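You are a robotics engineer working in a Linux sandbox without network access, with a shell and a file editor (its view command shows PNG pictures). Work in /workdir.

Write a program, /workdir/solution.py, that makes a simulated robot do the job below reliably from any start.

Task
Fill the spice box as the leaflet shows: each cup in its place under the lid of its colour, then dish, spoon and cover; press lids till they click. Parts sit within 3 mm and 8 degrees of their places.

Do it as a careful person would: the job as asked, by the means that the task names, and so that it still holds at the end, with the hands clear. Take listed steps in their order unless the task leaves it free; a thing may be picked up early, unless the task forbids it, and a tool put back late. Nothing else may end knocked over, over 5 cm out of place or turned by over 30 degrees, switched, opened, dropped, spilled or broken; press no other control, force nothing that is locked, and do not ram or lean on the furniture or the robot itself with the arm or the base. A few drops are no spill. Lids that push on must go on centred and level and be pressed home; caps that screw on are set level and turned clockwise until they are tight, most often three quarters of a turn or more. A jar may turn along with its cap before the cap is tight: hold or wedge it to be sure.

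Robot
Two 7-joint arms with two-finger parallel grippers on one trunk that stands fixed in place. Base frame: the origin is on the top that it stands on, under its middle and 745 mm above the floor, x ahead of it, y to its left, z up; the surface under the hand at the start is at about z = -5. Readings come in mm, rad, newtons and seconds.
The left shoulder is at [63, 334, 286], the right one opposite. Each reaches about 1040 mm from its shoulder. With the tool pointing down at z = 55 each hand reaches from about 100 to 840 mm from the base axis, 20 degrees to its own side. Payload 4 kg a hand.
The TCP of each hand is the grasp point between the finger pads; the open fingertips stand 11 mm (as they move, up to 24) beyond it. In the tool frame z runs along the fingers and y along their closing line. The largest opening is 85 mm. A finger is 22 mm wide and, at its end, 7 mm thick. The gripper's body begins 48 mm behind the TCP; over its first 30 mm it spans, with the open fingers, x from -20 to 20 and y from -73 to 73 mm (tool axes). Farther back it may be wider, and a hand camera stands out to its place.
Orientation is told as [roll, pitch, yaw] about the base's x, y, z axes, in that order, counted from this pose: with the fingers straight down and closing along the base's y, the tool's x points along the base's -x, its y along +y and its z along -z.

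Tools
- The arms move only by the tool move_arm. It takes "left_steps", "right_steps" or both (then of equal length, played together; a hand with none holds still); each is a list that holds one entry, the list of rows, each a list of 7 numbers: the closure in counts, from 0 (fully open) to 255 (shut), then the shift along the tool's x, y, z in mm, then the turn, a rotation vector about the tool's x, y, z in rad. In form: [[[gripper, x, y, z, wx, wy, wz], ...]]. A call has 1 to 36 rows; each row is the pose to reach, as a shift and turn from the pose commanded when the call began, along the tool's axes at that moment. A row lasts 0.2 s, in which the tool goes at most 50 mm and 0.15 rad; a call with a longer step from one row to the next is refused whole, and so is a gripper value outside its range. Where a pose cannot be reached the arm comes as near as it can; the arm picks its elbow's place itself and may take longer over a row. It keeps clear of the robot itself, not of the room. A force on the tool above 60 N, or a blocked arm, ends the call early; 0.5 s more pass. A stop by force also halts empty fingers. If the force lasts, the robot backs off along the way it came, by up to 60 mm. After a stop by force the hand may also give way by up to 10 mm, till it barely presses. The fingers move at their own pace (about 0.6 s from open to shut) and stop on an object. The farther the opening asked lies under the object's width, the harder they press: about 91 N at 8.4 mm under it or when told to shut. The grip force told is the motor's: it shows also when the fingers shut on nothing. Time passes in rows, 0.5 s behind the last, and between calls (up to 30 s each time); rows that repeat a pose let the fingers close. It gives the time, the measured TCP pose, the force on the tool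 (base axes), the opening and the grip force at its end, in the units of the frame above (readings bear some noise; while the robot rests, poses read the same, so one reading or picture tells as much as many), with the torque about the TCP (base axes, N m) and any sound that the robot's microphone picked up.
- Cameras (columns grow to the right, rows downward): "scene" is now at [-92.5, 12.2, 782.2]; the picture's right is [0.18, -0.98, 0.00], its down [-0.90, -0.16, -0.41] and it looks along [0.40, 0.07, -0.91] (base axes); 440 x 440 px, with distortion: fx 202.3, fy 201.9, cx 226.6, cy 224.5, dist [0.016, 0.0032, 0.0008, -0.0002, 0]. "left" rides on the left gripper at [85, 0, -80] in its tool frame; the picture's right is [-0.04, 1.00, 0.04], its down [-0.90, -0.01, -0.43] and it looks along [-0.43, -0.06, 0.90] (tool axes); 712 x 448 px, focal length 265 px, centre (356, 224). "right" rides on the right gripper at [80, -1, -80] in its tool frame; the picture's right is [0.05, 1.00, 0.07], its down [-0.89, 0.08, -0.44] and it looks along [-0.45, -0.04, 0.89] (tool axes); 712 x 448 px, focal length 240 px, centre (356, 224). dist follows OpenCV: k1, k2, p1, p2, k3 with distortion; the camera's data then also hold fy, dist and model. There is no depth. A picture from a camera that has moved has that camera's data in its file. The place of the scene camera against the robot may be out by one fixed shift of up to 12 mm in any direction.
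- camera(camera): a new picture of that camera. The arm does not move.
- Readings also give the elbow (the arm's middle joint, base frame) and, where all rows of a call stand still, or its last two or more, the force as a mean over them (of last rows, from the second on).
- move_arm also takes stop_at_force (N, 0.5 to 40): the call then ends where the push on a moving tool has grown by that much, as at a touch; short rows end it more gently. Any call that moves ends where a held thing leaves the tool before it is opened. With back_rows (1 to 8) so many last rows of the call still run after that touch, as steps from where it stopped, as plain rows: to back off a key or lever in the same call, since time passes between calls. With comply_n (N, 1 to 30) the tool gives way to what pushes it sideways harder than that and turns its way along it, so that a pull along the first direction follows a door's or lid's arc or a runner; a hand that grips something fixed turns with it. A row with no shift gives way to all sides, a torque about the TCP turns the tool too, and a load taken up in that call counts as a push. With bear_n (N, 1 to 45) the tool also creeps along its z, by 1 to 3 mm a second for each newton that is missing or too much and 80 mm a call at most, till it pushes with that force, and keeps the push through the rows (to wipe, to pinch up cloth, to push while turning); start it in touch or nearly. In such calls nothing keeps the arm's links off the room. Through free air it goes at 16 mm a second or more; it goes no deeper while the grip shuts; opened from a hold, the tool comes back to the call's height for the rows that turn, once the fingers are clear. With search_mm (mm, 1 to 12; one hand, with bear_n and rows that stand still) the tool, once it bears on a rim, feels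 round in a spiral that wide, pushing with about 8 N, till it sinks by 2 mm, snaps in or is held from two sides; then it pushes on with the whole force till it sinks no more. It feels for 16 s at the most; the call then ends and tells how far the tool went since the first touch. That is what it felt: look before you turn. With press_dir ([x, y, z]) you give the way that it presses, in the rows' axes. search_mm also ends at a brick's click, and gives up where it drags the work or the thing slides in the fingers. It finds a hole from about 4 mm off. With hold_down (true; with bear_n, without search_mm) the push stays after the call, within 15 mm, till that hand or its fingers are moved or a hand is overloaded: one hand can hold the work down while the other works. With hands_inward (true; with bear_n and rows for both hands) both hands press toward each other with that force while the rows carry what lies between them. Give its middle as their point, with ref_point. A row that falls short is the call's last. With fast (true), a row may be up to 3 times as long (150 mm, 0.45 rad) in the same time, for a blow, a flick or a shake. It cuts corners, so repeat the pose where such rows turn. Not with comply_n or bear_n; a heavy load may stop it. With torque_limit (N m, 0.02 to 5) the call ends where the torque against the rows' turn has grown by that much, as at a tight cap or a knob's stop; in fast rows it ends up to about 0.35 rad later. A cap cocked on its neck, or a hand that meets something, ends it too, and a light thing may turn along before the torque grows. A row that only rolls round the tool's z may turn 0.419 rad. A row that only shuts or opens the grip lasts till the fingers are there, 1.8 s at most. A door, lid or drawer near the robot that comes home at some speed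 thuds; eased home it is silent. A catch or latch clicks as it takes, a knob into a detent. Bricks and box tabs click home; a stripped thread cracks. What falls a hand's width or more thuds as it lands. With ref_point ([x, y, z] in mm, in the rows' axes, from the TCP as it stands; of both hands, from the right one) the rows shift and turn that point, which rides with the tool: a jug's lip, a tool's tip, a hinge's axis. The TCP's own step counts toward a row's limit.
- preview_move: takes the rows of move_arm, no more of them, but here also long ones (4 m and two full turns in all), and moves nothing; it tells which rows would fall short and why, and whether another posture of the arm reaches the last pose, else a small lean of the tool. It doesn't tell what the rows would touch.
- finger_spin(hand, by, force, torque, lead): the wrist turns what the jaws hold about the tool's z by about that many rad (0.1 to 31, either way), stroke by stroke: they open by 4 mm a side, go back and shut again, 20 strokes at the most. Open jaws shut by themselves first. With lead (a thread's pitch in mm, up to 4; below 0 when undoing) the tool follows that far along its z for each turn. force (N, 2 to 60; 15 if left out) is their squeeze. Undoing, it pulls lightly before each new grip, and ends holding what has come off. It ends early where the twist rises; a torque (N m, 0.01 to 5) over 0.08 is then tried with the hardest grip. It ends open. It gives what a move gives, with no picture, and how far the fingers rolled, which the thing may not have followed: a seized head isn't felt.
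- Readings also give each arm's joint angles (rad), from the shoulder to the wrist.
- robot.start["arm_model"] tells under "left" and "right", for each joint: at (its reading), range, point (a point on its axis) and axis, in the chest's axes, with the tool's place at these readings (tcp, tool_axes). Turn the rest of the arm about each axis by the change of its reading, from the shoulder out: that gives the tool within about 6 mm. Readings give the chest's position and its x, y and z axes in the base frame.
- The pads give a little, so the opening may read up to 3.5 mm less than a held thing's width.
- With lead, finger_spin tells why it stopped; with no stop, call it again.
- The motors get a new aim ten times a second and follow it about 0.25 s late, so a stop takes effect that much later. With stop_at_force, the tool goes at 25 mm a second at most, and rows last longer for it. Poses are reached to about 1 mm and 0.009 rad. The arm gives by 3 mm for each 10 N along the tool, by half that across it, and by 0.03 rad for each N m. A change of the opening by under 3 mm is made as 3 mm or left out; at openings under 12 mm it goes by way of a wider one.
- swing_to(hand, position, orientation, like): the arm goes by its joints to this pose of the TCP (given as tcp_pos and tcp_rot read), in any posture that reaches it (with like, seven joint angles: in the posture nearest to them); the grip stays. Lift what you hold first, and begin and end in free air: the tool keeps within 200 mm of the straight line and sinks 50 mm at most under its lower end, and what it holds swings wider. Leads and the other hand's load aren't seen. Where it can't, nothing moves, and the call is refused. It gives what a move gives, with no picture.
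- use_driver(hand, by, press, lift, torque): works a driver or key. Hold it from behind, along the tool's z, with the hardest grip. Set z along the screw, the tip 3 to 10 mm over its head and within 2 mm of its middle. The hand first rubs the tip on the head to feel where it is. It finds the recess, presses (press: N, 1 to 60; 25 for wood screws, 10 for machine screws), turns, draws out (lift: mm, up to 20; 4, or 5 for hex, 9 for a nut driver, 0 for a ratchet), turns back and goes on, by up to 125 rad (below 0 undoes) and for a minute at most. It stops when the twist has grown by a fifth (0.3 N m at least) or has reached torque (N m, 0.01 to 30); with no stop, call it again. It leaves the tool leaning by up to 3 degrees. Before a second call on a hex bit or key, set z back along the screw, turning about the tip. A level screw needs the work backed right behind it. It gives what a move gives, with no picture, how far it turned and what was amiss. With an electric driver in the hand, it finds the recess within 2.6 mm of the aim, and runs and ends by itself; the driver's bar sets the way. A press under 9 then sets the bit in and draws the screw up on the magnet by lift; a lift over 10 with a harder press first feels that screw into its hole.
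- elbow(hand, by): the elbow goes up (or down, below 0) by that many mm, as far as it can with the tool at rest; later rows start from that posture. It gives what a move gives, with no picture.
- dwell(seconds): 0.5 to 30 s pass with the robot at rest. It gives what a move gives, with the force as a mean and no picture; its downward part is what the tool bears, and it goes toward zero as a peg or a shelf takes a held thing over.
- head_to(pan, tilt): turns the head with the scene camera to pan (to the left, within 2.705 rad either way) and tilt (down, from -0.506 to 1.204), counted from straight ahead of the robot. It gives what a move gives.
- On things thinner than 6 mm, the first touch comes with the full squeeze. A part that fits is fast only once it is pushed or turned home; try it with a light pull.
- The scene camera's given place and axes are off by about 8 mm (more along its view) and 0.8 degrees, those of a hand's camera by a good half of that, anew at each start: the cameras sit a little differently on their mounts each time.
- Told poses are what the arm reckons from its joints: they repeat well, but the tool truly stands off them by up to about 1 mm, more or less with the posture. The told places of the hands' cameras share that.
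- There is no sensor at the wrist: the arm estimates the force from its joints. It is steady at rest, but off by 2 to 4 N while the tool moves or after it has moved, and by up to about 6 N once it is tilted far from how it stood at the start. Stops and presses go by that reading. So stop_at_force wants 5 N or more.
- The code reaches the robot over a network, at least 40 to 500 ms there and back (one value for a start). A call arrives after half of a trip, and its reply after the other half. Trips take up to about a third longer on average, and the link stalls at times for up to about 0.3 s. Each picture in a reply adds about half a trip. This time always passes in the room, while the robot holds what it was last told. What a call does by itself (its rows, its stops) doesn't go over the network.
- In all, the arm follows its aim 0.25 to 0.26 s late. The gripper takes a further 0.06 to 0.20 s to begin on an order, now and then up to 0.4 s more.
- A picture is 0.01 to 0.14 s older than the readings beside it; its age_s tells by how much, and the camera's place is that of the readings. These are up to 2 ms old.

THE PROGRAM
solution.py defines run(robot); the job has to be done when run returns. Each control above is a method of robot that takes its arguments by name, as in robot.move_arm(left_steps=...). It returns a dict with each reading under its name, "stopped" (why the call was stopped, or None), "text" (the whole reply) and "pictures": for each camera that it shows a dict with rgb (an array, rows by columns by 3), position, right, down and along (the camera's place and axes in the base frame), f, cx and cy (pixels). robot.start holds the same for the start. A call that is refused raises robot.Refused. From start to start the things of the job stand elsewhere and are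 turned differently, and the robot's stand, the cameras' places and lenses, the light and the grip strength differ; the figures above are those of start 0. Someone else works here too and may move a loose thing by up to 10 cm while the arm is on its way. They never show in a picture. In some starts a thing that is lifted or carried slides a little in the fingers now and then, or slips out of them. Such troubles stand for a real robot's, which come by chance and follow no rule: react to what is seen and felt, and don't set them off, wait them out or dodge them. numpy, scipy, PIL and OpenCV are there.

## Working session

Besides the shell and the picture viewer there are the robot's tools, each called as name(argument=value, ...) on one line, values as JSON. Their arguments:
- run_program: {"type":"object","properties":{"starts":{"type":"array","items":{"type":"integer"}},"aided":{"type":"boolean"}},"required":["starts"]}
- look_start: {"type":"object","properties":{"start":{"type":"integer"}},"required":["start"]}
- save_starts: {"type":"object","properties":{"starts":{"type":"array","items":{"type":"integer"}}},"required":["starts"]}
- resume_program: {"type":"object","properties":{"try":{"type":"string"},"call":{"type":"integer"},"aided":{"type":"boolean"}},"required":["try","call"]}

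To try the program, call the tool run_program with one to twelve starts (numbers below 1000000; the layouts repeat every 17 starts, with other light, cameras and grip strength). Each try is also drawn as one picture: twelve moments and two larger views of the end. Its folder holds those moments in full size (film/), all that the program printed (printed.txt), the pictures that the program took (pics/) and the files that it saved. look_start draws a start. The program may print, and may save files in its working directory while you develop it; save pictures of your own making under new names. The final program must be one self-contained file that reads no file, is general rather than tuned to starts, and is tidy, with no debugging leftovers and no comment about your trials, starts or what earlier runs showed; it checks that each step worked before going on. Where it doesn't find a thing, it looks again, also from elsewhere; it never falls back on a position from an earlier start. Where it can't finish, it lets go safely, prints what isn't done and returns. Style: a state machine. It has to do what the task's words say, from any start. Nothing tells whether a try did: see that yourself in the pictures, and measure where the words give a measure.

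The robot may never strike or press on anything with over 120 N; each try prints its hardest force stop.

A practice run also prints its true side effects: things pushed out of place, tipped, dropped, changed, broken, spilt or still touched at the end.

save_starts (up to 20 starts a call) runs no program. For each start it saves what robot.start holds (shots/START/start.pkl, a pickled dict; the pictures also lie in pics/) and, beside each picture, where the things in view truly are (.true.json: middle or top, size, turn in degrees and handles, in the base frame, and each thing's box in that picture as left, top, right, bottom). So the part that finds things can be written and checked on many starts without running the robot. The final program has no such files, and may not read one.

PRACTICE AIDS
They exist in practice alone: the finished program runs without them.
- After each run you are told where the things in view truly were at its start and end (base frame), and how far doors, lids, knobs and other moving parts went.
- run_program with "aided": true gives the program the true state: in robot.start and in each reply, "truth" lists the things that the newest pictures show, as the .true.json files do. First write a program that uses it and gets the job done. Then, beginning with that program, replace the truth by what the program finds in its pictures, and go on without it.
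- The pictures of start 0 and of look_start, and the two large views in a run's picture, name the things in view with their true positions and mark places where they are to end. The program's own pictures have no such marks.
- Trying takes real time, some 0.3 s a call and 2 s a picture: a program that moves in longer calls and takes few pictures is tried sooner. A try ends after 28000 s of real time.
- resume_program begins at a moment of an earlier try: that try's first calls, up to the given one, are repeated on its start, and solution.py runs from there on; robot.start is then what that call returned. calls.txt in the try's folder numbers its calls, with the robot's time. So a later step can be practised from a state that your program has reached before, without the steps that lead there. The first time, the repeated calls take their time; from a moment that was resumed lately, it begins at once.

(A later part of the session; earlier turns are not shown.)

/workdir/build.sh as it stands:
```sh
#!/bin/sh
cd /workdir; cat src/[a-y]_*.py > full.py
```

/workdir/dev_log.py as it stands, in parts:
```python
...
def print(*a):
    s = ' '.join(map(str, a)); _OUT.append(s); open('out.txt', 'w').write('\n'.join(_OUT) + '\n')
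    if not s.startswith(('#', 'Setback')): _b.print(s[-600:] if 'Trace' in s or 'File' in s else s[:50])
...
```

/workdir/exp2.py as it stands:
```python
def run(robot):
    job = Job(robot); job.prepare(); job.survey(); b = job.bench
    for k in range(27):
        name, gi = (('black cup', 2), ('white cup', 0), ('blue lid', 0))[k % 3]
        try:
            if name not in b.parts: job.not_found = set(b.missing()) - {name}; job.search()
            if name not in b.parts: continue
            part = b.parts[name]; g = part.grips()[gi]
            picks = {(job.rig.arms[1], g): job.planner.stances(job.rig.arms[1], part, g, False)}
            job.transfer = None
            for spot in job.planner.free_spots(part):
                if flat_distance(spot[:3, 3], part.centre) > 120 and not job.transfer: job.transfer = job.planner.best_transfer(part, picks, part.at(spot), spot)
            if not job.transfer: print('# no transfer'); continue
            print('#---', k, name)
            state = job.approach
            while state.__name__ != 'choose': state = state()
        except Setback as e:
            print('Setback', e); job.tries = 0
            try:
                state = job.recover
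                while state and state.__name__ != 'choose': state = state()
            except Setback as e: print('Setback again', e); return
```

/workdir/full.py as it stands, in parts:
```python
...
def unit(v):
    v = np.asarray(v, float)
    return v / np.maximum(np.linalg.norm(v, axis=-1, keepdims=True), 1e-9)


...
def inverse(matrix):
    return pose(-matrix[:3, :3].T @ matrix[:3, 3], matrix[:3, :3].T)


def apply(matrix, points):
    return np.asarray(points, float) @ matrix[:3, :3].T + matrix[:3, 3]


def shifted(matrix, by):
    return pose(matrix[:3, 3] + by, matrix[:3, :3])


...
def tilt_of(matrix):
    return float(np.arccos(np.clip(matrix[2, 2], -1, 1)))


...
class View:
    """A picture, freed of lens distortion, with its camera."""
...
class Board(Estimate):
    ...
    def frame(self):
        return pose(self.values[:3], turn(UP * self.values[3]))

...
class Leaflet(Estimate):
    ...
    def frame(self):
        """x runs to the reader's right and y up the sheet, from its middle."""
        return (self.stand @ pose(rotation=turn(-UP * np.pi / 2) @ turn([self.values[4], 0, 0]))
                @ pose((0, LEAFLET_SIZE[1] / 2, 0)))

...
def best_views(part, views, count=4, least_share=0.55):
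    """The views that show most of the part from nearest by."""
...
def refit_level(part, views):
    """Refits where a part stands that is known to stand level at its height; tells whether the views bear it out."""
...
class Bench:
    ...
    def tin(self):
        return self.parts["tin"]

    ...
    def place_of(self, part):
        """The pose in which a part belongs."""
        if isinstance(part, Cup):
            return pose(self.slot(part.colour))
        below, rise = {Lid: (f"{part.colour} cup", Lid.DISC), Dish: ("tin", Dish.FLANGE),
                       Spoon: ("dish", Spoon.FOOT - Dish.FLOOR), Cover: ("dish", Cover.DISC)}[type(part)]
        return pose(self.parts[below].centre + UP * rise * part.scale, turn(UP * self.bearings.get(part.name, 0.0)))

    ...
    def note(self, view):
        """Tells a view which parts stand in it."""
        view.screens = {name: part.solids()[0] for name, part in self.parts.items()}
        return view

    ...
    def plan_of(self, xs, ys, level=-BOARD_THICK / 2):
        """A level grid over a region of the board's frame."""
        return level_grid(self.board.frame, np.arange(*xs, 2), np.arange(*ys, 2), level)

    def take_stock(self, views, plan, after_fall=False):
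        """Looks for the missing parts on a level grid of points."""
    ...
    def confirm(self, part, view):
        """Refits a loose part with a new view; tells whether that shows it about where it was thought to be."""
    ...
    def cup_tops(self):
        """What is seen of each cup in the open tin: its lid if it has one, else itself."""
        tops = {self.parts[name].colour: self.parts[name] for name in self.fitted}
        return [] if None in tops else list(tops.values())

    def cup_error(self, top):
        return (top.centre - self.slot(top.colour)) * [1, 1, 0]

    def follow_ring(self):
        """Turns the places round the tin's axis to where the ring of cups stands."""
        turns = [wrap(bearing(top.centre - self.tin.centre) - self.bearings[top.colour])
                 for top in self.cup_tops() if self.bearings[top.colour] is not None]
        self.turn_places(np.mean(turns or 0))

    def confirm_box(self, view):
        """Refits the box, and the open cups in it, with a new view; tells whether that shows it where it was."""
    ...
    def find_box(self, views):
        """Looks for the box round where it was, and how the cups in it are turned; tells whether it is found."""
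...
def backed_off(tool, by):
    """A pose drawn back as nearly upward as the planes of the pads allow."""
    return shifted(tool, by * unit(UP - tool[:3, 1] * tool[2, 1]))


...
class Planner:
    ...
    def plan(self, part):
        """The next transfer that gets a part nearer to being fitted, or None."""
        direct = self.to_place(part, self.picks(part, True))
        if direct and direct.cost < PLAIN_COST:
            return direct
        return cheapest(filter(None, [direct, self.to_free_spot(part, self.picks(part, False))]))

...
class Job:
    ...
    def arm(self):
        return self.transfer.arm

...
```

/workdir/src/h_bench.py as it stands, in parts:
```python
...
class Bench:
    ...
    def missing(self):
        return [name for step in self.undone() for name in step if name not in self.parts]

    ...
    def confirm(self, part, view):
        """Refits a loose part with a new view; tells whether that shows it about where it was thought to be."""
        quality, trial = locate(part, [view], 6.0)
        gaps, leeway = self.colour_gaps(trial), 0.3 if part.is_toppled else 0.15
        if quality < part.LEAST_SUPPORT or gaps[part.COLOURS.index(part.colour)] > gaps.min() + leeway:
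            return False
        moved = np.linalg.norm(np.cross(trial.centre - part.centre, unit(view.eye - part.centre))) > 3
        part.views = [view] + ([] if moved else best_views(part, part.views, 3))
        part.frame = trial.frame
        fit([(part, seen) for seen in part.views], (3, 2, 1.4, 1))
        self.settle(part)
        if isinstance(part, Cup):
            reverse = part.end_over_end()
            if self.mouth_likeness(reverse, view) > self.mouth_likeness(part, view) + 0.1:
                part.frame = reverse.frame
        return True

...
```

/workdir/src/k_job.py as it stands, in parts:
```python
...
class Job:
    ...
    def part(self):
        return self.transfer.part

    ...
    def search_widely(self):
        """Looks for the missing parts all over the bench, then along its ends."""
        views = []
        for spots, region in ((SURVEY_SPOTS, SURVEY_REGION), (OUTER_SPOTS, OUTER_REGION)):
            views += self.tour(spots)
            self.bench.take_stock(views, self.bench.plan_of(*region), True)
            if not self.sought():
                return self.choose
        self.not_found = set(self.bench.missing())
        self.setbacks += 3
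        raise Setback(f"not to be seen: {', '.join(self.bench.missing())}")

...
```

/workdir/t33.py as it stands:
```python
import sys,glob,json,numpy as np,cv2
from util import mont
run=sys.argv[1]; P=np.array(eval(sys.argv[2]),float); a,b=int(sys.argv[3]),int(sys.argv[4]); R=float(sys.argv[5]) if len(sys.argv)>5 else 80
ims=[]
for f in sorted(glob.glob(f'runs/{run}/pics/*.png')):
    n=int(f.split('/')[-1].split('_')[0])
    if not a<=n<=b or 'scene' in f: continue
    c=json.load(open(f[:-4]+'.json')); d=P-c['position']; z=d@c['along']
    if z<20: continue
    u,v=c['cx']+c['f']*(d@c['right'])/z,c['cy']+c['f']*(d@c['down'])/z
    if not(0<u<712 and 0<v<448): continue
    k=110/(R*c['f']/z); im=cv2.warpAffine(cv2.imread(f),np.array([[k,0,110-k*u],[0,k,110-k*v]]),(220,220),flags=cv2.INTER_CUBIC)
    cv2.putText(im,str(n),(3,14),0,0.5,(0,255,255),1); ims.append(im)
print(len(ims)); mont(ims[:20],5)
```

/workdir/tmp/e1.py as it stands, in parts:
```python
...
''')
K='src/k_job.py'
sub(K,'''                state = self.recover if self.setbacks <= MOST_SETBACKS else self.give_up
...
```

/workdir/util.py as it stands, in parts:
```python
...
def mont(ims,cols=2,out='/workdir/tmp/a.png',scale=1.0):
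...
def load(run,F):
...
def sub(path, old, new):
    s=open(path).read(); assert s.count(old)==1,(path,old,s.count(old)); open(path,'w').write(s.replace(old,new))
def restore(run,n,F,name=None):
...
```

```bash
cd /workdir && cat src/g_arm.py; sed -n 1,75p src/c_vision.py
```

```text
# ---------------------------------------------------------------- the robot

class Setback(Exception):
    """A step did not work; the job can go on from a fresh look."""


def paced(pose_at, step):
    """Poses along a way (pose_at takes 0 to 1), one a row, with a gentle start and end."""
    probes = [pose_at(t) for t in np.linspace(0, 1, 9)]
    count = max(1, int(np.ceil(8 * max(
        max(np.linalg.norm(b[:3, 3] - a[:3, 3]) / step, angle_between(a, b) / ROW_TURN)
        for a, b in zip(probes, probes[1:])))))
    return [pose_at(t) for t in np.append((np.arange(count) + 0.5) / count, 1.0)]


def straight(a, b, step=ROW_STEP):
    rotvec = turn_of(a[:3, :3].T @ b[:3, :3])
    return paced(lambda t: pose(a[:3, 3] + t * (b[:3, 3] - a[:3, 3]), a[:3, :3] @ turn(t * rotvec)), step)


def through(corners, step=ROW_STEP):
    return [tool for a, b in zip(corners, corners[1:]) for tool in straight(a, b, step)]


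class Arm:
    """One arm: where it can go, what it reads, and its plain moves."""

    def __init__(self, rig, side):
        self.rig, self.side = rig, side
        model = rig.readings["arm_model"][side]
        joints = np.array(model["point"] + [model["tcp"]]) + rig.readings["chest position"]
        self.shoulder = np.append(joints[0, :2], joints[1, 2])
        self.upper, self.fore, self.hand = np.linalg.norm(np.diff(joints[1::2], axis=0), axis=1)
        self.base = [Rod(self.shoulder * [1, 1, 0], self.shoulder, 50), Rod(self.shoulder - UP * 20, self.shoulder, 68)]
        self.senses = np.sign([model["axis"][0][2], -np.dot(model["axis"][6], self.pose[:3, 2])])
        self.aim = self.pose
        self.opening = FULL_OPENING
        self.mount = Estimate(np.zeros(6), [4, 4, 8, 0.006, 0.006, 0.006])
        self.told_camera = inverse(self.pose) @ View(rig.readings["pictures"][side], self.mount).told
        self.home = self.pose
        self.load = np.zeros((0, 4))

    def read(self, name):
        return self.rig.readings[f"{self.side}_{name}"]

    @property
    def pose(self):
        return pose(self.read("tcp_pos"), Rotation.from_euler("xyz", self.read("tcp_rot")).as_matrix() @ TOOL_AT_ZERO)

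    @property
    def camera(self):
        """The camera's pose in the tool's frame."""
        return self.told_camera @ pose(self.mount.values[:3], turn(self.mount.values[3:]))

    @property
    def winding(self):
        """How far the last joint has rolled the hand, counted like the roll of to_polar."""
        return self.read("joint angles")[6] * self.senses[1]

    @property
    def twist(self):
        """How far the first and the third joint have crept round against each other."""
        return abs(self.read("joint angles")[2])

    def folded(self, azimuth):
        """A pose in which the upper arm stands about upright."""
        return self.from_polar([azimuth, 290, HOME_HEIGHT, 0, 0, 0])

    def wrist(self, tool):
        return tool[:3, 3] - self.hand * tool[:3, 2]

    def elbow(self, tool):
        span = self.wrist(tool) - self.shoulder
        length, way = np.linalg.norm(span), unit(span)
        along = (self.upper ** 2 - self.fore ** 2 + length ** 2) / (2 * length)
        return self.shoulder + along * way + np.sqrt(max(self.upper ** 2 - along ** 2, 0)) * unit(UP - way * way[2])

    def slack(self, tool):
        """How far a pose lies inside the arm's reach, in about mm."""
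        wrist = self.wrist(tool)
        length = np.linalg.norm(wrist - self.shoulder)
        fore, outward = unit(wrist - self.elbow(tool)), heading(bearing(wrist - self.shoulder))
        bend = np.arccos(np.clip(fore @ tool[:3, 2], -1, 1))
        droop = (outward * fore[2] - UP * (fore @ outward)) @ tool[:3, 2]
        return min(length - 256, self.upper + self.fore - 10 - length, flat_distance(wrist, self.shoulder) - 170,
                   200 * (1.93 - bend), 200 * (droop - 0.1))

    def ease(self, tool):
        """The slack, with that of the first and the last joint; below 0 the pose is not to be used."""
        azimuth, *_, roll = self.to_polar(tool)
        return min(self.slack(tool), 200 * (2.7 - abs(roll)), 200 * (2.8 - abs(azimuth)))

    def to_polar(self, tool):
        """A pose as the arm sees it: the wrist's bearing and distance, the height, two leans and the roll."""
        span = self.wrist(tool) - self.shoulder
        local = turn(-UP * bearing(span)) @ tool[:3, :3]
        lean = turn_between(-UP, local[:, 2])
        return np.array([bearing(span), np.hypot(*span[:2]), tool[2, 3], *turn_of(lean)[:2],
                         bearing(lean.T @ local[:, 0])])

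    def from_polar(self, polar):
        azimuth, radius, height, lean_x, lean_y, roll = polar
        axes = turn(UP * azimuth) @ turn([lean_x, lean_y, 0]) @ pointing_down(roll)
        place = self.shoulder + radius * heading(azimuth) + self.hand * axes[:, 2]
        return pose([place[0], place[1], height], axes)

    def links(self, tool, elbow):
        wrist = self.wrist(tool)
        return [Rod(self.shoulder, elbow, 66), Rod(elbow, wrist, 54), Rod(wrist, apply(tool, [0, 0, -140]), 48)]

    def rods(self, tool=None):
        """The whole arm as rods: as it stands, or as it would at a pose."""
        tool, elbow = (self.pose, self.read("elbow")) if tool is None else (tool, self.elbow(tool))
        hand = [((0, 42, -90), (0, 42, 0), 32), ((0, -42, -90), (0, -42, 0), 32), ((62, 0, -150), (75, 0, -105), 45)]
        return self.base + self.links(tool, elbow) + [Rod(apply(tool, a), apply(tool, b), r) for a, b, r in hand]

    def hand_beads(self, opening):
        return np.concatenate([beads(*piece) for piece in hand_pieces(opening, self.camera[:3, 3])])

    def rows(self, path):
        """The poses as rows for move_arm, with turns that run on past half a circle."""
        closure = int(round(255 * (1 - np.clip(self.opening / FULL_OPENING, 0, 1))))
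        rows, last = [], np.zeros(3)
        for tool in path:
            step = inverse(self.aim) @ tool
            short = turn_of(step[:3, :3])
            last = min((short, short - 2 * np.pi * unit(short)), key=lambda rotvec: np.linalg.norm(rotvec - last))
            rows.append([closure, *step[:3, 3].tolist(), *last.tolist()])
        return rows

    def can_follow(self, path):
        """Whether the robot itself finds the way within its reach."""
        picked = [path[i] for i in np.unique(np.linspace(0, len(path) - 1, MOST_ROWS).round().astype(int))]
        try:
            reply = self.rig.robot.preview_move(**{f"{self.side}_steps": [self.rows(picked)]})
        except self.rig.robot.Refused:
            return False
        return not any("fall short" in key for key in reply)

    def follow(self, path, **options):
        """Moves through the poses, one a row, and tells whether the hand got to the end."""
        while path:
            rows = list(itertools.takewhile(lambda row: np.linalg.norm(row[4:]) < 2.0, self.rows(path[:MOST_ROWS])))
            reply = self.rig.call("move_arm", **{f"{self.side}_steps": [rows]}, **options)
            self.aim, path = path[len(rows) - 1], path[len(rows):]
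            if reply["stopped"] or any("out of reach" in key for key in reply):
                self.trim()
                return False
        return True

    def go(self, goal, step=ROW_STEP, **options):
        return self.follow(straight(self.aim, goal, step), **options)

    def trim(self):
        """Takes the measured pose for the commanded one, so that the next move makes up the difference."""
        measured = self.pose
        self.aim = measured if angle_between(measured, self.aim) > 0.015 else pose(measured[:3, 3], self.aim[:3, :3])

    def set_opening(self, opening):
        self.opening = opening
        self.follow([self.aim] * 2)
        return self.read("width")

    def straighten(self):
        """In a folded pose: raises the elbow and takes the twist out of the joints, while the hand stays."""
        if np.linalg.norm(self.read("elbow") - self.elbow(self.pose)) > 30:
            self.rig.call("elbow", hand=self.side, by=100.0)
        if self.twist > 0.5:
            like = [float(self.to_polar(self.aim)[0] * self.senses[0]), 0.0, 0.0, 1.8, 0.0, 1.3, 0.0]
            angles = Rotation.from_matrix(self.aim[:3, :3] @ TOOL_AT_ZERO).as_euler("xyz").tolist()
            with contextlib.suppress(self.rig.robot.Refused):
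                self.rig.call("swing_to", hand=self.side, position=self.aim[:3, 3].tolist(), orientation=angles,
                              like=like)
            self.trim()

    def look(self, picture=None):
        view = View(picture or self.rig.picture(self.side), self.mount, self.pose)
        for points, _ in hand_pieces(self.read("width"), self.camera[:3, 3])[:-3]:
            view.hide_solid(apply(view.tool, points))
        view.hide_rods(TRUNK + self.rods()[:3] + self.rig.other(self).rods())
        return view


class Rig:
    """The robot with its newest readings."""

    def __init__(self, robot):
        self.robot, self.readings = robot, robot.start
        self.arms = [Arm(self, side) for side in HANDS]
        self.head_mount = Estimate(np.zeros(6), [10, 10, 15, 0.015, 0.015, 0.015])
        self.sounds = ""

    def call(self, control, **arguments):
        self.readings = getattr(self.robot, control)(**arguments)
        self.sounds += str(self.readings.get("heard") or "")
        return self.readings

    def heard_click(self):
        return "snap" in self.sounds or "click" in self.sounds

    def other(self, arm):
        return self.arms[1 - self.arms.index(arm)]

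    def picture(self, camera):
        return self.robot.camera(camera=camera)["pictures"][camera]

    def look(self, picture=None):
        view = View(picture or self.picture("scene"), self.head_mount)
        view.hide_rods(TRUNK[:-1] + self.arms[0].rods() + self.arms[1].rods())
        return view


# ---------------------------------------------------------------- pictures and outline fitting

class Estimate:
    """Numbers to be fitted, with what is expected of them and how far they may stray from that."""

    def __init__(self, values, spread):
        self.values = np.array(values, float)
        self.expected = self.values.copy()
        self.spread = np.array(spread, float)


class View:
    """A picture, freed of lens distortion, with its camera."""

    def __init__(self, picture, mount, tool=None):
        self.focal = np.array([picture["f"], picture.get("fy") or picture["f"]], float)
        self.centre = np.array([picture["cx"], picture["cy"]], float) - 0.5
        self.rgb = np.ascontiguousarray(picture["rgb"][..., :3])
        valid = np.full(self.rgb.shape[:2], 255, np.uint8)
        if picture.get("dist") is not None:
            lens = np.array([[self.focal[0], 0, self.centre[0]], [0, self.focal[1], self.centre[1]], [0, 0, 1]])
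            self.rgb, valid = (cv2.undistort(x, lens, np.asarray(picture["dist"], float)) for x in (self.rgb, valid))
        self.smooth = cv2.GaussianBlur(self.rgb.astype(np.float32), (0, 0), 0.6)
        axes = np.column_stack([picture["right"], picture["down"], picture["along"]])
        self.told = pose(picture["position"], turn(turn_of(axes)))
        self.mount = mount
        self.tool = tool
        self.screens = {}
        self.sight = np.float32(1e4) * (cv2.erode(valid, np.ones((7, 7)), borderValue=0) == 255)

    @property
    def pose(self):
        """The camera's pose, corrected by how it sits on its mount."""
        return self.told @ pose(self.mount.values[:3], turn(self.mount.values[3:]))

    @property
    def eye(self):
        return apply(self.told, self.mount.values[:3])

    def grain(self):
        return cv2.GaussianBlur(grain(self.smooth), (0, 0), 1.3)

    def project(self, points):
        local = apply(inverse(self.pose), points)
        depth = local[..., 2:]
        return np.where(depth > 5, local[..., :2] / np.maximum(depth, 5) * self.focal + self.centre, -1e4)

    def sees(self, points, owner=None):
        """The pixels of these points, and which of them are in sight. Those of a part may be hidden by other parts."""
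        pixels = self.project(points)
        sight = sample(self.sight, pixels, cv2.INTER_NEAREST, cv2.BORDER_CONSTANT)
        shown = sight > np.linalg.norm(points - self.eye, axis=-1)
        if isinstance(owner, Part):
            shown &= ~hidden(points, self.eye, [drum for name, drum in self.screens.items() if name != owner.name])
        return pixels, shown

    def colours(self, points, owner=None):
        """The colours of those points that are in sight."""
        pixels, shown = self.sees(points, owner)
        return sample(self.smooth, pixels)[shown]

    def hide_solid(self, points):
        """Ends the sight where the convex body spanned by these points stands before the lens."""
        pixels = self.project(points)
        pixels = pixels[np.abs(pixels).max(axis=1) < 5e3]
        if len(pixels) >= 3:
            hull = cv2.convexHull(np.round(pixels).astype(np.int32))
            cv2.fillConvexPoly(self.sight, hull, 0)
            cv2.polylines(self.sight, [hull], True, 0, 7)

    def hide_rods(self, rods):
        """Ends the sight at these rods."""
```

```bash
cd /workdir && cat >> util.py <<'E'
def picview(run,n,F,job):
    import glob
    f=glob.glob(f'/workdir/runs/{run}/pics/{n:03d}_*.png')[0]; side=f.split('_')[-1][:-4]; a=job.rig.arms[side=='right']
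    p=json.load(open(f[:-4]+'.json')); p['rgb']=cv2.imread(f)[...,::-1]
    v=F.View(p,a.mount); v.tool=v.told@F.inverse(a.told_camera); return job.bench.note(v)
E
cat > t34.py <<'E'
import full as F, numpy as np, time
from util import *
np.set_printoptions(precision=2)
job,b,view,L=restore('030_start10039',300,F,'choose')
del b.parts['blue lid']
V=[picview('029_start10039',n,F,job) for n in (395,399)]
x,y,_=F.apply(F.inverse(b.board.frame),[458,-249,9]); print(x,y,b.board.values,b.tin.scale)
b.take_stock(V,b.plan_of((x-230,x+230),(y-230,y+230),-4),True)
p=b.parts['blue lid']; print(p.middle,np.degrees(F.tilt_of(p.frame)),p.frame[:3,2])
def rep():
    picks=job.planner.picks(p,False)
    print([(a.side[0],round(t[0].cost,1),len(t)) for (a,g),t in picks.items() if t])
    t0=time.time(); t=job.planner.plan(p); print(t and (t.arm.side,t.cost,t.pick[:3,2],t.put[:3,2]),time.time()-t0)
rep()
v=picview('029_start10039',406,F,job); print(b.confirm(p,v)); print(p.middle,np.degrees(F.tilt_of(p.frame)),p.frame[:3,2])
rep()
E
python3 t34.py
```

```text
148.97876192301607 -196.37035153537192 [331.05 -37.72  -1.38  -0.11 309.71 805.53] 0.9568930333433225
[ 457.9  -251.33    7.14] 125.38692644485751 [-0.82  0.   -0.58]
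[('l', np.float64(1.3), 2), ('l', np.float64(1.3), 1), ('l', np.float64(1.4), 1), ('l', np.float64(1.6), 1), ('l', np.float64(1.5), 1), ('l', np.float64(1.5), 2), ('l', np.float64(2.0), 2), ('r', np.float64(3.0), 1), ('r', np.float64(3.5), 1), ('r', np.float64(3.1), 1)]
('left', np.float64(12.04315226599727), array([ 0.73, -0.  , -0.69]), array([-0.47,  0.27, -0.84])) 5.362699747085571
True
[ 458.4  -249.92    7.15] 127.82135063067321 [-0.79  0.03 -0.61]
[('l', np.float64(1.2), 2), ('l', np.float64(1.3), 1), ('l', np.float64(1.4), 1), ('l', np.float64(1.8), 1), ('l', np.float64(1.4), 1), ('l', np.float64(1.5), 2), ('l', np.float64(1.7), 2), ('r', np.float64(3.2), 1), ('r', np.float64(3.6), 1), ('r', np.float64(2.8), 1)]
('left', np.float64(12.195182601006959), array([ 0.76, -0.02, -0.66]), array([-0.47,  0.27, -0.84])) 5.212024211883545
```

```bash
cd /workdir && ls runs/029_start10039/pics/{3[6-9],4}*.png | xargs -n1 basename | tr '\n' ' '; sed -n '384,412p' runs/029_start10039/calls.txt | cut -c1-60 | tr '\n' ';'; cat > t34.py <<'E'
import full as F, numpy as np, time
from util import *
np.set_printoptions(precision=2)
job,b,view,L=restore('030_start10039',300,F,'choose')
def rep(p):
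    picks=job.planner.picks(p,False)
    print(' '.join(f'{a.side[0]}{t[0].cost:.1f}' for (a,g),t in picks.items() if t))
    t0=time.time(); t=job.planner.plan(p); print(t and (t.arm.side,t.cost,t.pick[:3,2],t.put[:3,2]),time.time()-t0)
for ns in ((472,475),(577,580),(672,680)):
    b.parts.pop('blue lid',None)
    V=[picview('029_start10039',n,F,job) for n in ns]
    x,y,_=F.apply(F.inverse(b.board.frame),[458,-249,9])
    b.take_stock(V,b.plan_of((x-230,x+230),(y-230,y+230),-4),True)
    p=b.parts.get('blue lid')
    if p: print(ns,p.middle,np.degrees(F.tilt_of(p.frame)),p.frame[:3,2]); rep(p)
    else: print(ns,'none')
print({k:p.centre for k,p in b.parts.items() if k not in b.fitted})
E
python3 t34.py
```

```text
366_left.png 377_left.png 383_right.png 395_right.png 399_right.png 406_left.png 412_left.png 419_left.png 429_left.png 433_left.png 440_left.png 451_left.png 456_left.png 463_left.png 472_right.png 475_right.png 482_left.png 486_left.png 489_left.png 493_left.png 384 833.8 s move_arm;385 836.5 s move_arm;386 838.2 s move_arm;387 839.7 s move_arm;388 840.2 s preview_move;389 844.7 s move_arm;390 845.1 s camera;391 848.6 s move_arm;392 851.0 s move_arm;393 852.5 s move_arm;394 854.0 s move_arm;395 855.5 s move_arm;396 856.9 s move_arm;397 858.4 s move_arm;398 860.2 s move_arm;399 861.7 s move_arm;400 864.0 s move_arm;401 864.5 s camera;402 868.4 s preview_move;403 873.3 s move_arm;404 874.8 s move_arm;405 875.2 s camera;406 877.5 s move_arm;407 880.2 s move_arm;408 881.9 s move_arm;409 883.5 s move_arm;410 883.9 s preview_move;411 886.3 s move_arm;412 886.7 s camera;(472, 475) [ 458.3  -251.67    6.28] 125.27600241552831 [-0.82  0.01 -0.58]
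l1.4 l1.3 l1.5 l1.8 l1.5 l1.5 l2.1 r4.1 r4.5 r3.2
('left', np.float64(12.1871012446415), array([ 0.73, -0.01, -0.69]), array([-0.47,  0.27, -0.84])) 5.386459112167358
(577, 580) [ 458.2  -250.33    8.25] 126.5251945363264 [-0.8   0.01 -0.6 ]
l1.2 l1.2 l1.3 l1.6 l1.4 l1.4 l1.8 r2.5 r2.9 r2.7
('left', np.float64(11.999151766977679), array([ 0.74, -0.01, -0.67]), array([-0.47,  0.27, -0.84])) 5.628854036331177
(672, 680) none
{'tin': array([379.84, -48.93,  66.15]), 'cover': array([ 331.23, -239.09,   11.25]), 'dish': array([405.03, 151.15,  15.2 ]), 'spoon': array([262.85,  -4.08,   2.53]), 'black lid': array([  29.93, -213.37,   -1.24]), 'orange lid': array([ 203.73, -198.01,    7.19])}
```

```bash
cd /workdir && cat > t34.py <<'E'
import full as F, numpy as np, time
from util import *
np.set_printoptions(precision=2)
job,b,view,L=restore('030_start10039',300,F,'choose')
for n in (383,395,399,406,412,419,429,433,440,451,456,463,472):
    v=picview('029_start10039',n,F,job); print(n,v.tool[:3,3],v.tool[:3,2],v.tool[:3,1], F.backed_off(v.tool,-60)[:3,3])
print(b.leaflet.values)
mont([f'runs/029_start10039/pics/{n}.png' for n in ('406_left','456_left','463_left','472_right')],2,scale=0.8)
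E
python3 t34.py
```

```text
383 [ 419.63 -397.01   92.6 ] [ 0.02 -0.02 -1.  ] [-0.17 -0.99  0.02] [ 419.43 -398.17   32.61]
395 [ 409.44 -132.96  206.76] [ 0. -0. -1.] [ 0.25 -0.97  0.  ] [ 409.5  -133.17  146.76]
399 [ 416.67 -147.44  207.13] [ 0.  0. -1.] [0.71 0.71 0.  ] [ 416.74 -147.37  147.13]
406 [ 452.33 -252.53   86.3 ] [ 0.72 -0.   -0.69] [-0. -1.  0.] [ 452.33 -252.71   26.3 ]
412 [ 202.4  -201.03   91.8 ] [ 0.02  0.02 -1.  ] [-0.81 -0.59 -0.02] [ 203.56 -200.19   31.81]
419 [300.76 -45.48 115.31] [-0.   -0.01 -1.  ] [-0.26 -0.97  0.01] [300.66 -45.84  55.31]
429 [330.93 -52.72 138.25] [ 0.   -0.01 -1.  ] [-0.26 -0.97  0.01] [330.85 -53.04  78.25]
433 [  35.36 -210.34   86.13] [-0.16 -0.13 -0.98] [ 0.65 -0.76 -0.  ] [  35.22 -210.18   26.13]
440 [ 338.11 -110.4   118.14] [-0.11 -0.13 -0.99] [ 0.71 -0.71  0.01] [ 338.52 -110.8    58.15]
451 [360.45 -90.46 139.16] [-0.12 -0.13 -0.98] [ 0.71 -0.71  0.01] [360.67 -90.68  79.16]
456 [ 332.27 -239.48   96.84] [-0.   -0.01 -1.  ] [-0.94 -0.34  0.01] [ 331.92 -239.61   36.84]
463 [ 252.34 -178.27  121.14] [-0. -0. -1.] [-0.94 -0.34  0.  ] [ 252.13 -178.34   61.14]
472 [ 408.53 -139.59  206.35] [-0. -0. -1.] [ 0.86 -0.5   0.  ] [ 408.55 -139.6   146.35]
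[503.61 -61.69  -4.53  -0.11   1.04]
```

View /workdir/tmp/a.png

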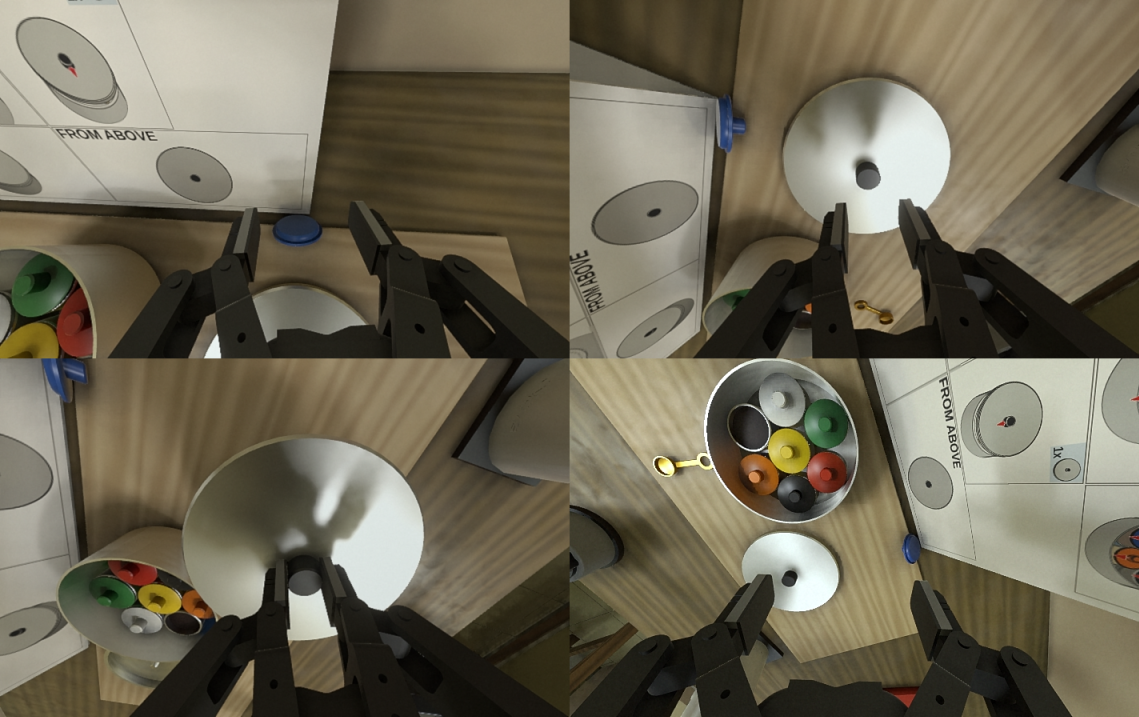

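```bash
cd /workdir && cat > t34.py <<'E'
import full as F, numpy as np, time
from util import *
np.set_printoptions(precision=2)
job,b,view,L=restore('030_start10039',300,F,'choose')
rng=np.random.default_rng(0)
M=[a.mount.values.copy() for a in job.rig.arms]; B=b.board.values.copy()
def rep(p):
    picks=job.planner.picks(p,False)
    return f'{p.middle} {np.degrees(F.tilt_of(p.frame)):.0f} picks {sum(map(bool,picks.values()))}'
for k in range(10):
    for a,m in zip(job.rig.arms,M): a.mount.values[:]=m+rng.normal(size=6)*[.4,.4,.6,.002,.002,.002]*(k>0)
    b.board.values[:]=B+rng.normal(size=6)*[1,1,.7,.002,2,2]*(k>0)
    b.parts.pop('blue lid',None)
    V=[picview('029_start10039',n,F,job) for n in (395,399)]
    x,y,_=F.apply(F.inverse(b.board.frame),[420,-190,9])
    b.take_stock(V,b.plan_of((x-230,x+230),(y-230,y+230),-4),True)
    p=b.parts.get('blue lid')
    if not p: print('none'); continue
    s=rep(p); ok=b.confirm(p,picview('029_start10039',406,F,job)); print(s,'|',ok,rep(p))
E
python3 t34.py; sed -n '/^def locate/,/^def find_board/p' src/e_find.py | head -90; sed -n '/^def hand_pieces/,/^TRUNK/p' src/f_body.py
```

```text
[ 457.9  -251.41    6.97] 125 picks 10 | True [ 460.08 -249.08   -6.37] 128 picks 0
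[ 457.65 -250.99    8.76] 125 picks 11 | True [ 459.98 -248.86   -5.77] 129 picks 0
none
[ 457.88 -251.06    6.87] 125 picks 10 | True [ 460.36 -248.2    -6.76] 128 picks 0
[ 457.37 -249.66   11.16] 124 picks 11 | True [ 459.1  -249.92    5.49] 125 picks 8
[ 457.76 -251.54    8.66] 125 picks 11 | True [ 458.77 -248.76   -5.47] 128 picks 0
[ 458.22 -252.77    4.94] 125 picks 8 | True [ 459.01 -249.01    4.14] 126 picks 8
[ 458.24 -252.79    6.55] 125 picks 10 | True [ 459.28 -248.21   -5.15] 128 picks 0
[ 458.09 -251.03    7.69] 125 picks 11 | True [ 458.58 -249.88    8.38] 125 picks 10
[ 458.06 -251.78    8.35] 125 picks 11 | True [ 460.2  -248.92   -6.52] 128 picks 0
def locate(part, views, reach=10.0):
    """The part as the views show it, within reach of where it is thought to be and maybe tilted, after its support."""
    leaning = [part.at(pose(part.centre, tilt @ part.axes)) for tilt in tilted([0.26], 8)]
    trials = best_shifts([part], views, reach, 1) + best_shifts(leaning, views, reach, 1)
    quality, found = best_fit(trials, views, (4, 3, 2, 1.4, 1))
    found.views = views
    return quality, found


def locate_fallen(part, views):
    """The likeliest ways in which a part may lie round its centre, each also end over end, after their support."""
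    guesses = [part.at(pose(part.centre + axes[:, 2] * part.FOOT / 2, axes)) for axes in tilted(part.FALLS, 16)]
    trials = best_shifts(guesses, views, 16, 4)
    for trial in trials:
        fit([(trial, view) for view in views], (6, 5, 4, 3, 2))
    return [locate(way, views, 2.0) for trial in trials for way in (trial.at(trial.frame), trial.end_over_end())]


def colour_spots(colour, views, whites, plan):
    """The points of a level grid at which the views show a patch of a colour, about as large as a lid; best first."""
    cell, total, count = np.linalg.norm(plan[0, 1] - plan[0, 0]), 0.0, 1.0
    for view in views:
        pixels, shown = view.sees(plan)
        gaps = tone_gaps(sample(view.smooth, pixels) / whites[view.mount], "lid")
        likeness = np.exp(-(gaps[..., colour] / 0.25) ** 2) * (gaps.argmin(axis=2) == colour)
        inner, outer = (cv2.GaussianBlur(likeness, (0, 0), size / cell) for size in (12, 36))
        total, count = total + np.maximum(inner - 1.3 * outer, 0) * shown, count + shown
    score = total / count
    peaks = (score == maximum_filter(score, int(40 / cell))) & (score > 0.03)
    return plan[peaks][np.argsort(-score[peaks])]


def refit_level(part, views):
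    """Refits where a part stands that is known to stand level at its height; tells whether the views bear it out."""
    trial = part.at(part.frame)
    trial.spread[2:5] = 0
    fit([(trial, view) for view in views], (3, 2, 1.4, 1, 1))
    seen = support(trial, views, 0.4) >= 0.8 * part.LEAST_SUPPORT
    if seen:
        part.frame = trial.frame
    return seen


def fit_hold(hold, view):
    """Fits how a part sits in the fingers, as tipped or far off only if that fits clearly better; gives the support."""
    reaches, untipped = (4, 3, 2, 1.4, 1, 0.7), Hold(hold.part, hold.grip)
    untipped.spread[2] = 0
    quality, best = best_fit([untipped], [view], reaches)
    slides = itertools.product((-6, 0, 6), (0, 5), (-0.3, -0.15, 0, 0.15, 0.3)) if quality < 0.5 else [(0, 0, 0)]
    slid_quality, slid = best_fit([Hold(hold.part, hold.grip, slide) for slide in slides], [view], reaches)
    if slid_quality > quality + 0.08:
        quality, best = slid_quality, slid
    if quality >= LEAST_HOLD_SUPPORT:
        hold.values[:] = best.values
    return quality


def gauge_tin(board, size, views):
    """The tin, roughly; sets the scale of the set by its rim."""
    trials = []
    for scale in np.arange(0.88, 1.13, 0.02):
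        size.values[0] = scale
        plan = level_grid(board.frame, np.arange(-240, 260, 2), np.arange(-400, 400, 2), Tin.FOOT * scale)
        trials += [(score, scale, point) for score, point, _ in sightings(Tin(size), plan_grains(views, plan), plan, 1)]
    _, size.values[0], point = max(trials, key=lambda trial: trial[0])
    return Tin(size, point)


def tone_gaps(colours, surface):
    """How far colours, as shares of the paper's white, lie from each of COLOURS on a kind of surface."""
    gaps = np.log(colours[..., None, :] + 0.15) - np.log(np.array(TONES[surface]) / 100 + 0.15)
    return np.linalg.norm(gaps - 0.75 * gaps.mean(axis=-1, keepdims=True), axis=-1)


def paper_white(leaflet, views):
    """The colour of the leaflet's paper in these views, or None if they don't show it."""
    grid = level_grid(leaflet.frame, np.arange(-200, 200, 10), np.arange(-140, 140, 10))
    whites = [np.percentile(seen, 75, axis=0) for seen in (view.colours(grid) for view in views) if len(seen) > 150]
    return np.median(whites, axis=0) if whites else None


def read_ring(leaflet, view, white):
    """From the drawing of the lids, if it is clear: each colour's bearing from the reader's right (None: middle)."""
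    patch = np.concatenate([circle(radius, 0, 16)[:, :3] for radius in (5, 7)])
    best = (0.27, {})
    for dx, dy, phase in itertools.product(np.arange(-8, 9), np.arange(-8, 9), np.radians(np.arange(0, 60, 1.5))):
        bearings = [None, *(phase + np.arange(6) * np.pi / 3)]
        places = np.array([UP * 0, *map(heading, bearings[1:])]) * DRAWN_RING
        points = (places[:, None] + patch) * [1, DRAWN_SQUASH, 0] + [DRAWN_LIDS[0] + dx, DRAWN_LIDS[1] + dy, 0]
        gaps = tone_gaps(sample(view.smooth, view.project(leaflet.place(points))) / white, "print").mean(axis=1)
def hand_pieces(opening, lens):
    """The hand in the tool's frame as convex pieces, each with the margin that it is to keep."""
    y, z = opening / 2, tip_reach(opening)
    finger = [
        (prism([(y, z), (y + PAD_THICK, z), (y + PAD_THICK, z - 38), (y, z - 38)], 11, 6), 0.5),
        (prism([(y + 4, z - 6), (y + 12, z - 6), (y + 12, z - 38), (y + 4, z - 38)], 7.5, 9), 0.5),
        (prism([(y + 1, z - 37), (y + 13, z - 37), (y + 26, z - 42), (y + 32, z - 52), (y + 1, z - 52)], 13.5), 1),
        (prism([(y + 19, z - 52), (y + 30, z - 47), (62 + y / 8, -66 - y / 2), (58 + y / 8, -74 - y / 2), (30, -88)],
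               14, 8), 3),
        (prism([(y + 1, z - 56), (y + 13, z - 56), (20, -80), (7, -80)], 19, 25), 3),
    ]
    body = [prism([(-14, -50), (14, -50), (40, -80), (40, -98), (-40, -98), (-40, -80)], 18, 25),
            skin(np.array([circle(38, z, 12)[:, :3] for z in (-92, -200)]), 25), block((-22, 16), 18, (-34, 2)) + lens,
            block((38, 86), 48, (-175, -130)), block((-54, -30), 22, (-118, -80))]
    return finger + [(points * [1, -1, 1], margin) for points, margin in finger] + [(points, 8) for points in body]
```

```bash
cd /workdir && python3 - <<'E'
from util import *
sub('src/h_bench.py','''        moved = np.linalg.norm(np.cross(trial.centre - part.centre, unit(view.eye - part.centre))) > 3
        part.views = [view] + ([] if moved else best_views(part, part.views, 3))
        part.frame = trial.frame
''','''        sight, shift = unit(trial.centre - view.eye), trial.centre - part.centre
        moved = np.linalg.norm(np.cross(shift, sight)) > (5 if part.is_toppled else 3)
        part.views = [view] + ([] if moved else best_views(part, part.views, 3))
        part.frame = shifted(trial.frame, -sight * (sight @ shift) * part.is_toppled)
''')
sub('src/k_job.py','''        self.not_found = set(self.bench.missing())
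''','''        self.not_found = set(self.bench.missing())
        self.bench.mirages.clear()
''')
E
sh build.sh; sed -i 's/picks {sum(map(bool,picks.values()))}/picks {sum(map(bool,picks.values()))} q {[round(F.support(p,[v]),2) for v in p.views]}/' t34.py; python3 t34.py | sed 's/np.float64//g'
```

```text
[ 457.9  -251.41    6.97] 125 picks 10 q [(0.58), (0.3)] | True [ 458.8  -249.86    6.31] 127 picks 10 q [(0.49), (0.43), (0.26)]
[ 457.65 -250.99    8.76] 125 picks 11 q [(0.57), (0.29)] | True [ 458.66 -249.63    7.6 ] 127 picks 10 q [(0.5), (0.43), (0.26)]
none
[ 457.88 -251.06    6.87] 125 picks 10 q [(0.56), (0.33)] | True [ 458.99 -248.97    6.21] 127 picks 8 q [(0.49), (0.41), (0.24)]
[ 457.37 -249.66   11.16] 124 picks 11 q [(0.54), (0.3)] | True [ 458.5  -249.92    9.03] 126 picks 10 q [(0.45), (0.44), (0.28)]
[ 457.76 -251.54    8.66] 125 picks 11 q [(0.59), (0.28)] | True [ 457.8  -249.89    9.53] 125 picks 11 q [(0.47), (0.46), (0.31)]
[ 458.22 -252.77    4.94] 125 picks 8 q [(0.59), (0.26)] | True [ 458.94 -249.35    5.76] 126 picks 8 q [(0.51), (0.32), (0.26)]
[ 458.24 -252.79    6.55] 125 picks 10 q [(0.58), (0.24)] | True [ 458.54 -249.15    7.59] 125 picks 10 q [(0.49), (0.3), (0.28)]
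[ 458.09 -251.03    7.69] 125 picks 11 q [(0.57), (0.32)] | True [ 458.57 -249.88    8.71] 125 picks 11 q [(0.5), (0.54), (0.26)]
[ 458.06 -251.78    8.35] 125 picks 11 q [(0.56), (0.25)] | True [ 459.14 -249.83    7.48] 126 picks 10 q [(0.47), (0.39), (0.32)]
```

```bash
cd /workdir && grep -n "measure\|true_off\|nudge\|Setb" runs/030_start11043/out.txt | cut -c1-200; grep -n "measure\|true_off\|nudge" runs/030_start10039/out.txt | cut -c1-200; ls runs/029_start11043/pics/*.png | tail -32 | xargs -n1 basename | tr '\n' ' '; python3 t33.py 029_start11043 "[390,-12,48]" 440 900 110
```

```text
40:Setback in grasp: the fingers shut to 0.0 mm on the orange cup
51:#170 381s nudge yel[ 0.1 -0.7] red[-0.4 -1.3] gre[-0.6 -0.3] whi[1.  0.4] blu[1.  1.9] ora[-0.5 -1.4]
52:Setback in nudge: the fingers shut to 8.0 mm on the blue cup
103:#350 702s measure_cups yel[-0.4 -0.5] red[-2.8 -0. ] gre[-1.2  0.5] whi[ 0.3 -0. ] blu[-0.2 -1.3] ora[-1.1 -2.1] bla[-1.1  0.2]
104:# true_off 1.0 3.5 1.6 0.5 1.2 1.7
106:#356 717s nudge yel[-0.4 -0.5] red[0. 0.] gre[-1.2  0.5] whi[ 0.3 -0. ] blu[-0.2 -1.3] ora[-1.1 -2.1] bla[-1.1  0.2]
108:#366 729s measure_cups yel[-0.3 -0.6] red[-0.4 -0.3] gre[-1.1  0.1] whi[ 0.7 -0.1] blu[ 0.1 -1.1] ora[-1.1 -1.7] bla[-1.3  0.3]
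109:# true_off 1.0 0.7 1.4 0.5 1.1 1.4
111:#373 745s nudge yel[-0.3 -0.6] red[-0.4 -0.3] gre[-1.1  0.1] whi[ 0.7 -0.1] blu[ 0.1 -1.1] ora[0. 0.] bla[-1.3  0.3]
113:#383 756s measure_cups yel[-0.1 -0.6] red[ 0.2 -0. ] gre[-0.9  0.5] whi[ 0.6 -0. ] blu[ 0.2 -1.4] ora[0.3 0.5] bla[-0.7  0.2]
114:# true_off 1.0 0.7 0.9 1.0 1.2 0.6
123:Setback in approach: the spoon lies a little differently
109:#366 804s measure_cups yel[-0.5 -0.2] red[-0.  -0.6] gre[ 0.9 -0.4] whi[-0.9 -1.3] blu[-0.8  0. ] ora[-1.3  0.2] bla[-0.1 -0.7]
110:# true_off 0.0 0.2 1.7 1.0 0.8 0.4
112:#374 832s nudge yel[-0.5 -0.2] red[-0.  -0.6] gre[ 0.9 -0.4] whi[0. 0.] blu[-0.8  0. ] ora[-1.3  0.2] bla[-0.1 -0.7]
114:#388 850s measure_cups yel[-0.5 -0.2] red[-0.2 -0.5] gre[ 0.9 -0.3] whi[-0.6 -0.3] blu[-0.7  0.1] ora[-1.3  0.2] bla[-0.1 -0.7]
115:# true_off 0.0 0.2 1.7 1.0 0.8 0.4
388_right.png 396_right.png 405_right.png 409_right.png 414_right.png 417_right.png 424_right.png 428_right.png 432_right.png 439_left.png 446_left.png 451_right.png 455_right.png 458_right.png 466_right.png 469_right.png 473_right.png 476_right.png 483_right.png 489_right.png 492_right.png 498_right.png 507_right.png 510_right.png 514_right.png 522_right.png 529_right.png 536_right.png 541_right.png 545_right.png 552_right.png 563_right.png 18
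```

View /workdir/tmp/a.png

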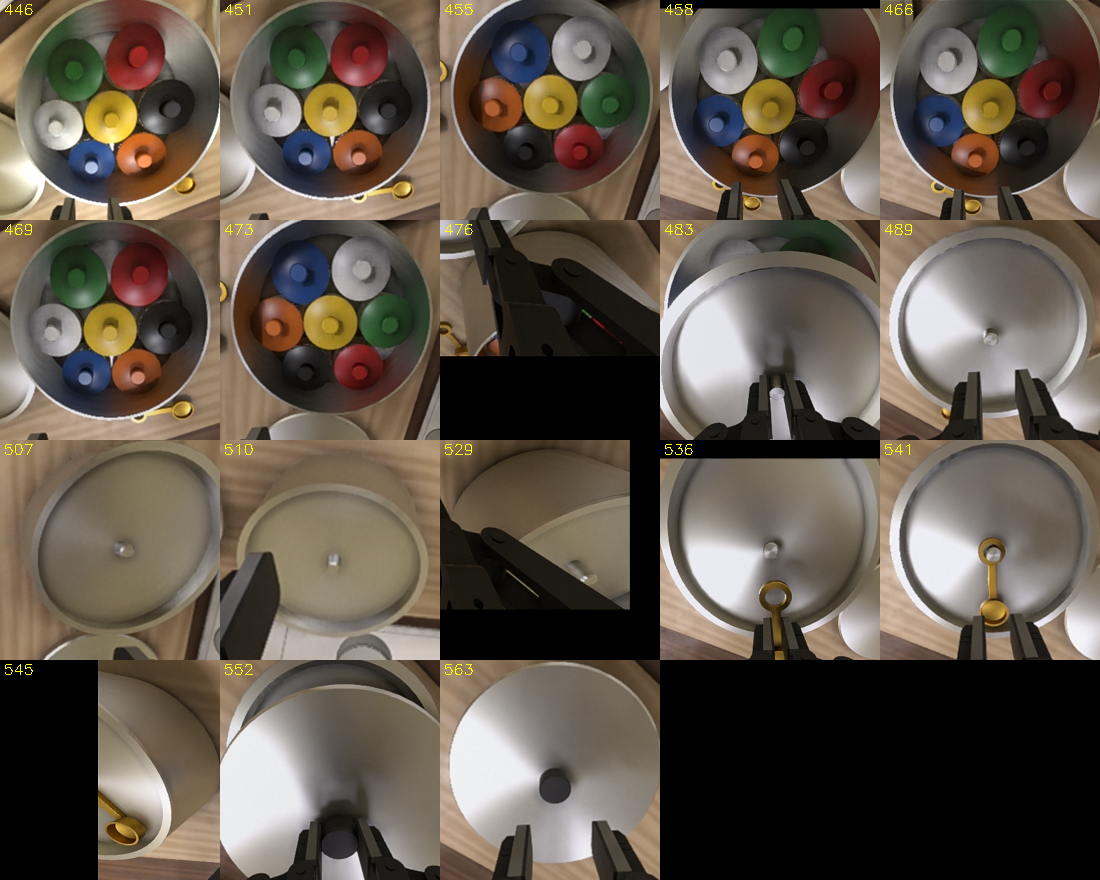

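```bash
cd /workdir && cat > t35.py <<'E'
import full as F, numpy as np, time
from util import *
np.set_printoptions(precision=1)
job,b,view,L=restore('030_start11043',392,F,'choose')
R='029_start11043'
b.find_box([picview(R,n,F,job) for n in (451,455)])
for n in (451,455,469,473):
    v=picview(R,n,F,job); b.confirm_box(v)
    for l in b.cup_tops(): F.refit_level(l,[v])
    b.follow_ring()
    print(n,b.tin.centre,' '.join(p.colour[:3]+str(b.cup_error(p)[:2]) for p in b.cup_tops()), b.parts['yellow lid'].centre)
for name,ns in (('dish',(489,507,510,536,541)),('cover',(563,))):
    p=b.parts[name]; p.frame=b.place_of(p); b.fitted.append(name)
    for n in ns:
        v=picview(R,n,F,job); v.screens={}; print(n,b.confirm_box(v),p.centre)
E
python3 t35.py; tail -22 runs/029_start11043/calls.txt | tr '\n' ';'; tail -22 runs/030_start11043/out.txt | cut -c1-160
```

```text
451 [388.   -8.8  77.6] yel[-1.4  0.5] red[ 0.5 -0.7] gre[0.2 0.3] whi[0.  0.7] blu[ 0.2 -0.3] ora[-1.4 -0.7] bla[-0.9 -0.2] [386.6  -8.3  46.2]
455 [388.4  -9.2  77.6] yel[-1.1  0.3] red[ 0.6 -0.8] gre[ 0.5 -0.1] whi[0.4 0.3] blu[ 0.3 -0.5] ora[-1. -1.] bla[-0.4 -0.3] [387.3  -8.8  46.2]
469 [388.2  -8.8  77.6] yel[-1.4  0.5] red[ 0.5 -0.6] gre[0.2 0.4] whi[-0.1  0.8] blu[ 0.  -0.3] ora[-0.2  0. ] bla[-0.9 -0.2] [386.9  -8.3  46.2]
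473 [388.3  -9.4  77.5] yel[-1.   0.3] red[ 0.7 -0.6] gre[0.4 0. ] whi[0.3 0.3] blu[ 0.4 -0.6] ora[ 0.1 -0.3] bla[-0.4 -0.4] [387.3  -9.1  46.2]
489 True [388.1  -9.1  79.6]
507 True [388.   -8.9  79.6]
510 True [388.7  -9.   79.5]
536 True [388.2  -8.7  79.6]
541 True [389.8 -10.7  79.5]
563 True [389.6 -11.9  82.8]
494 928.6 s move_arm;495 928.8 s camera;496 930.8 s move_arm;497 933.4 s move_arm;498 934.9 s move_arm;499 936.2 s move_arm;500 936.5 s preview_move;501 939.6 s move_arm;502 939.9 s camera;503 942.6 s move_arm;504 945.4 s move_arm;505 946.7 s move_arm;506 948.0 s move_arm;507 949.3 s move_arm;508 950.7 s move_arm;509 952.0 s move_arm;510 953.6 s move_arm;511 955.1 s move_arm;512 957.3 s move_arm;513 957.5 s camera;514 957.9 s preview_move;515 963.0 s move_arm;#405 787s approach err[ 0.1 -0.1  0.6] tilt 0/0 sup 0.62
Setback in approach: the spoon lies a little differently
#408 791s recover 
#411 791s choose spoon right risk 1.0 w 28.3 drop 0 cost 8.8 RELAY
#411 797s approach err[-0.3  0.   0.7] tilt 0/0 sup 0.51
#414 804s grasp width 28.5 f 83.9
#420 808s sight hold [ 0.4 -0.4  0.  -0.9] q 0.65 held err[-0.  -0.3  0.8] tilt 0/0 tin err[0.2 0.2 0.7] tilt 0/0
#422 814s set_down dz [0.1 0.6 0. ] F [1.2, -0.8, 4.5] snap
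#425 818s choose spoon right risk 0.0 w 8.4 drop 0 cost 4.3 
#425 822s approach err[ 0.1 -1.2  0.6] tilt 0/0 sup 0.50
#428 830s grasp width 8.3 f 83.5
#434 835s sight hold [ 0.3 -0.5  0.   0. ] q 0.75 held err[-1.1 -0.4  0.7] tilt 0/0 tin err[0.4 0.5 0.6] tilt 0/0
#436 841s set_down dz [ 0.3 -0.2 -0.5] F [-0.1, 0.2, 4.0] snap
#439 844s inspect err[-0.5 -0.8  1.4] tilt 0/0 sup 0.00 off [0.1 0.3 0. ]
#440 844s choose cover right risk 0.0 w 25.3 drop 0 cost 1.9 
#440 849s approach  sup 0.67
#443 857s grasp width 24.8 f 83.3
#449 860s sight hold [-0.3 -1.9  0.   0. ] q 0.57 held  tin err[-0.1  1.   0.6] tilt 0/0
#451 874s press dz [ 0.1 -0.4  0.7] F [0.3, -0.5, 0.8] snap
#460 878s inspect  sup 0.00 off [ 0.6 -0.2  0. ]
#461 878s choose 
The spice box is filled and closed.
```

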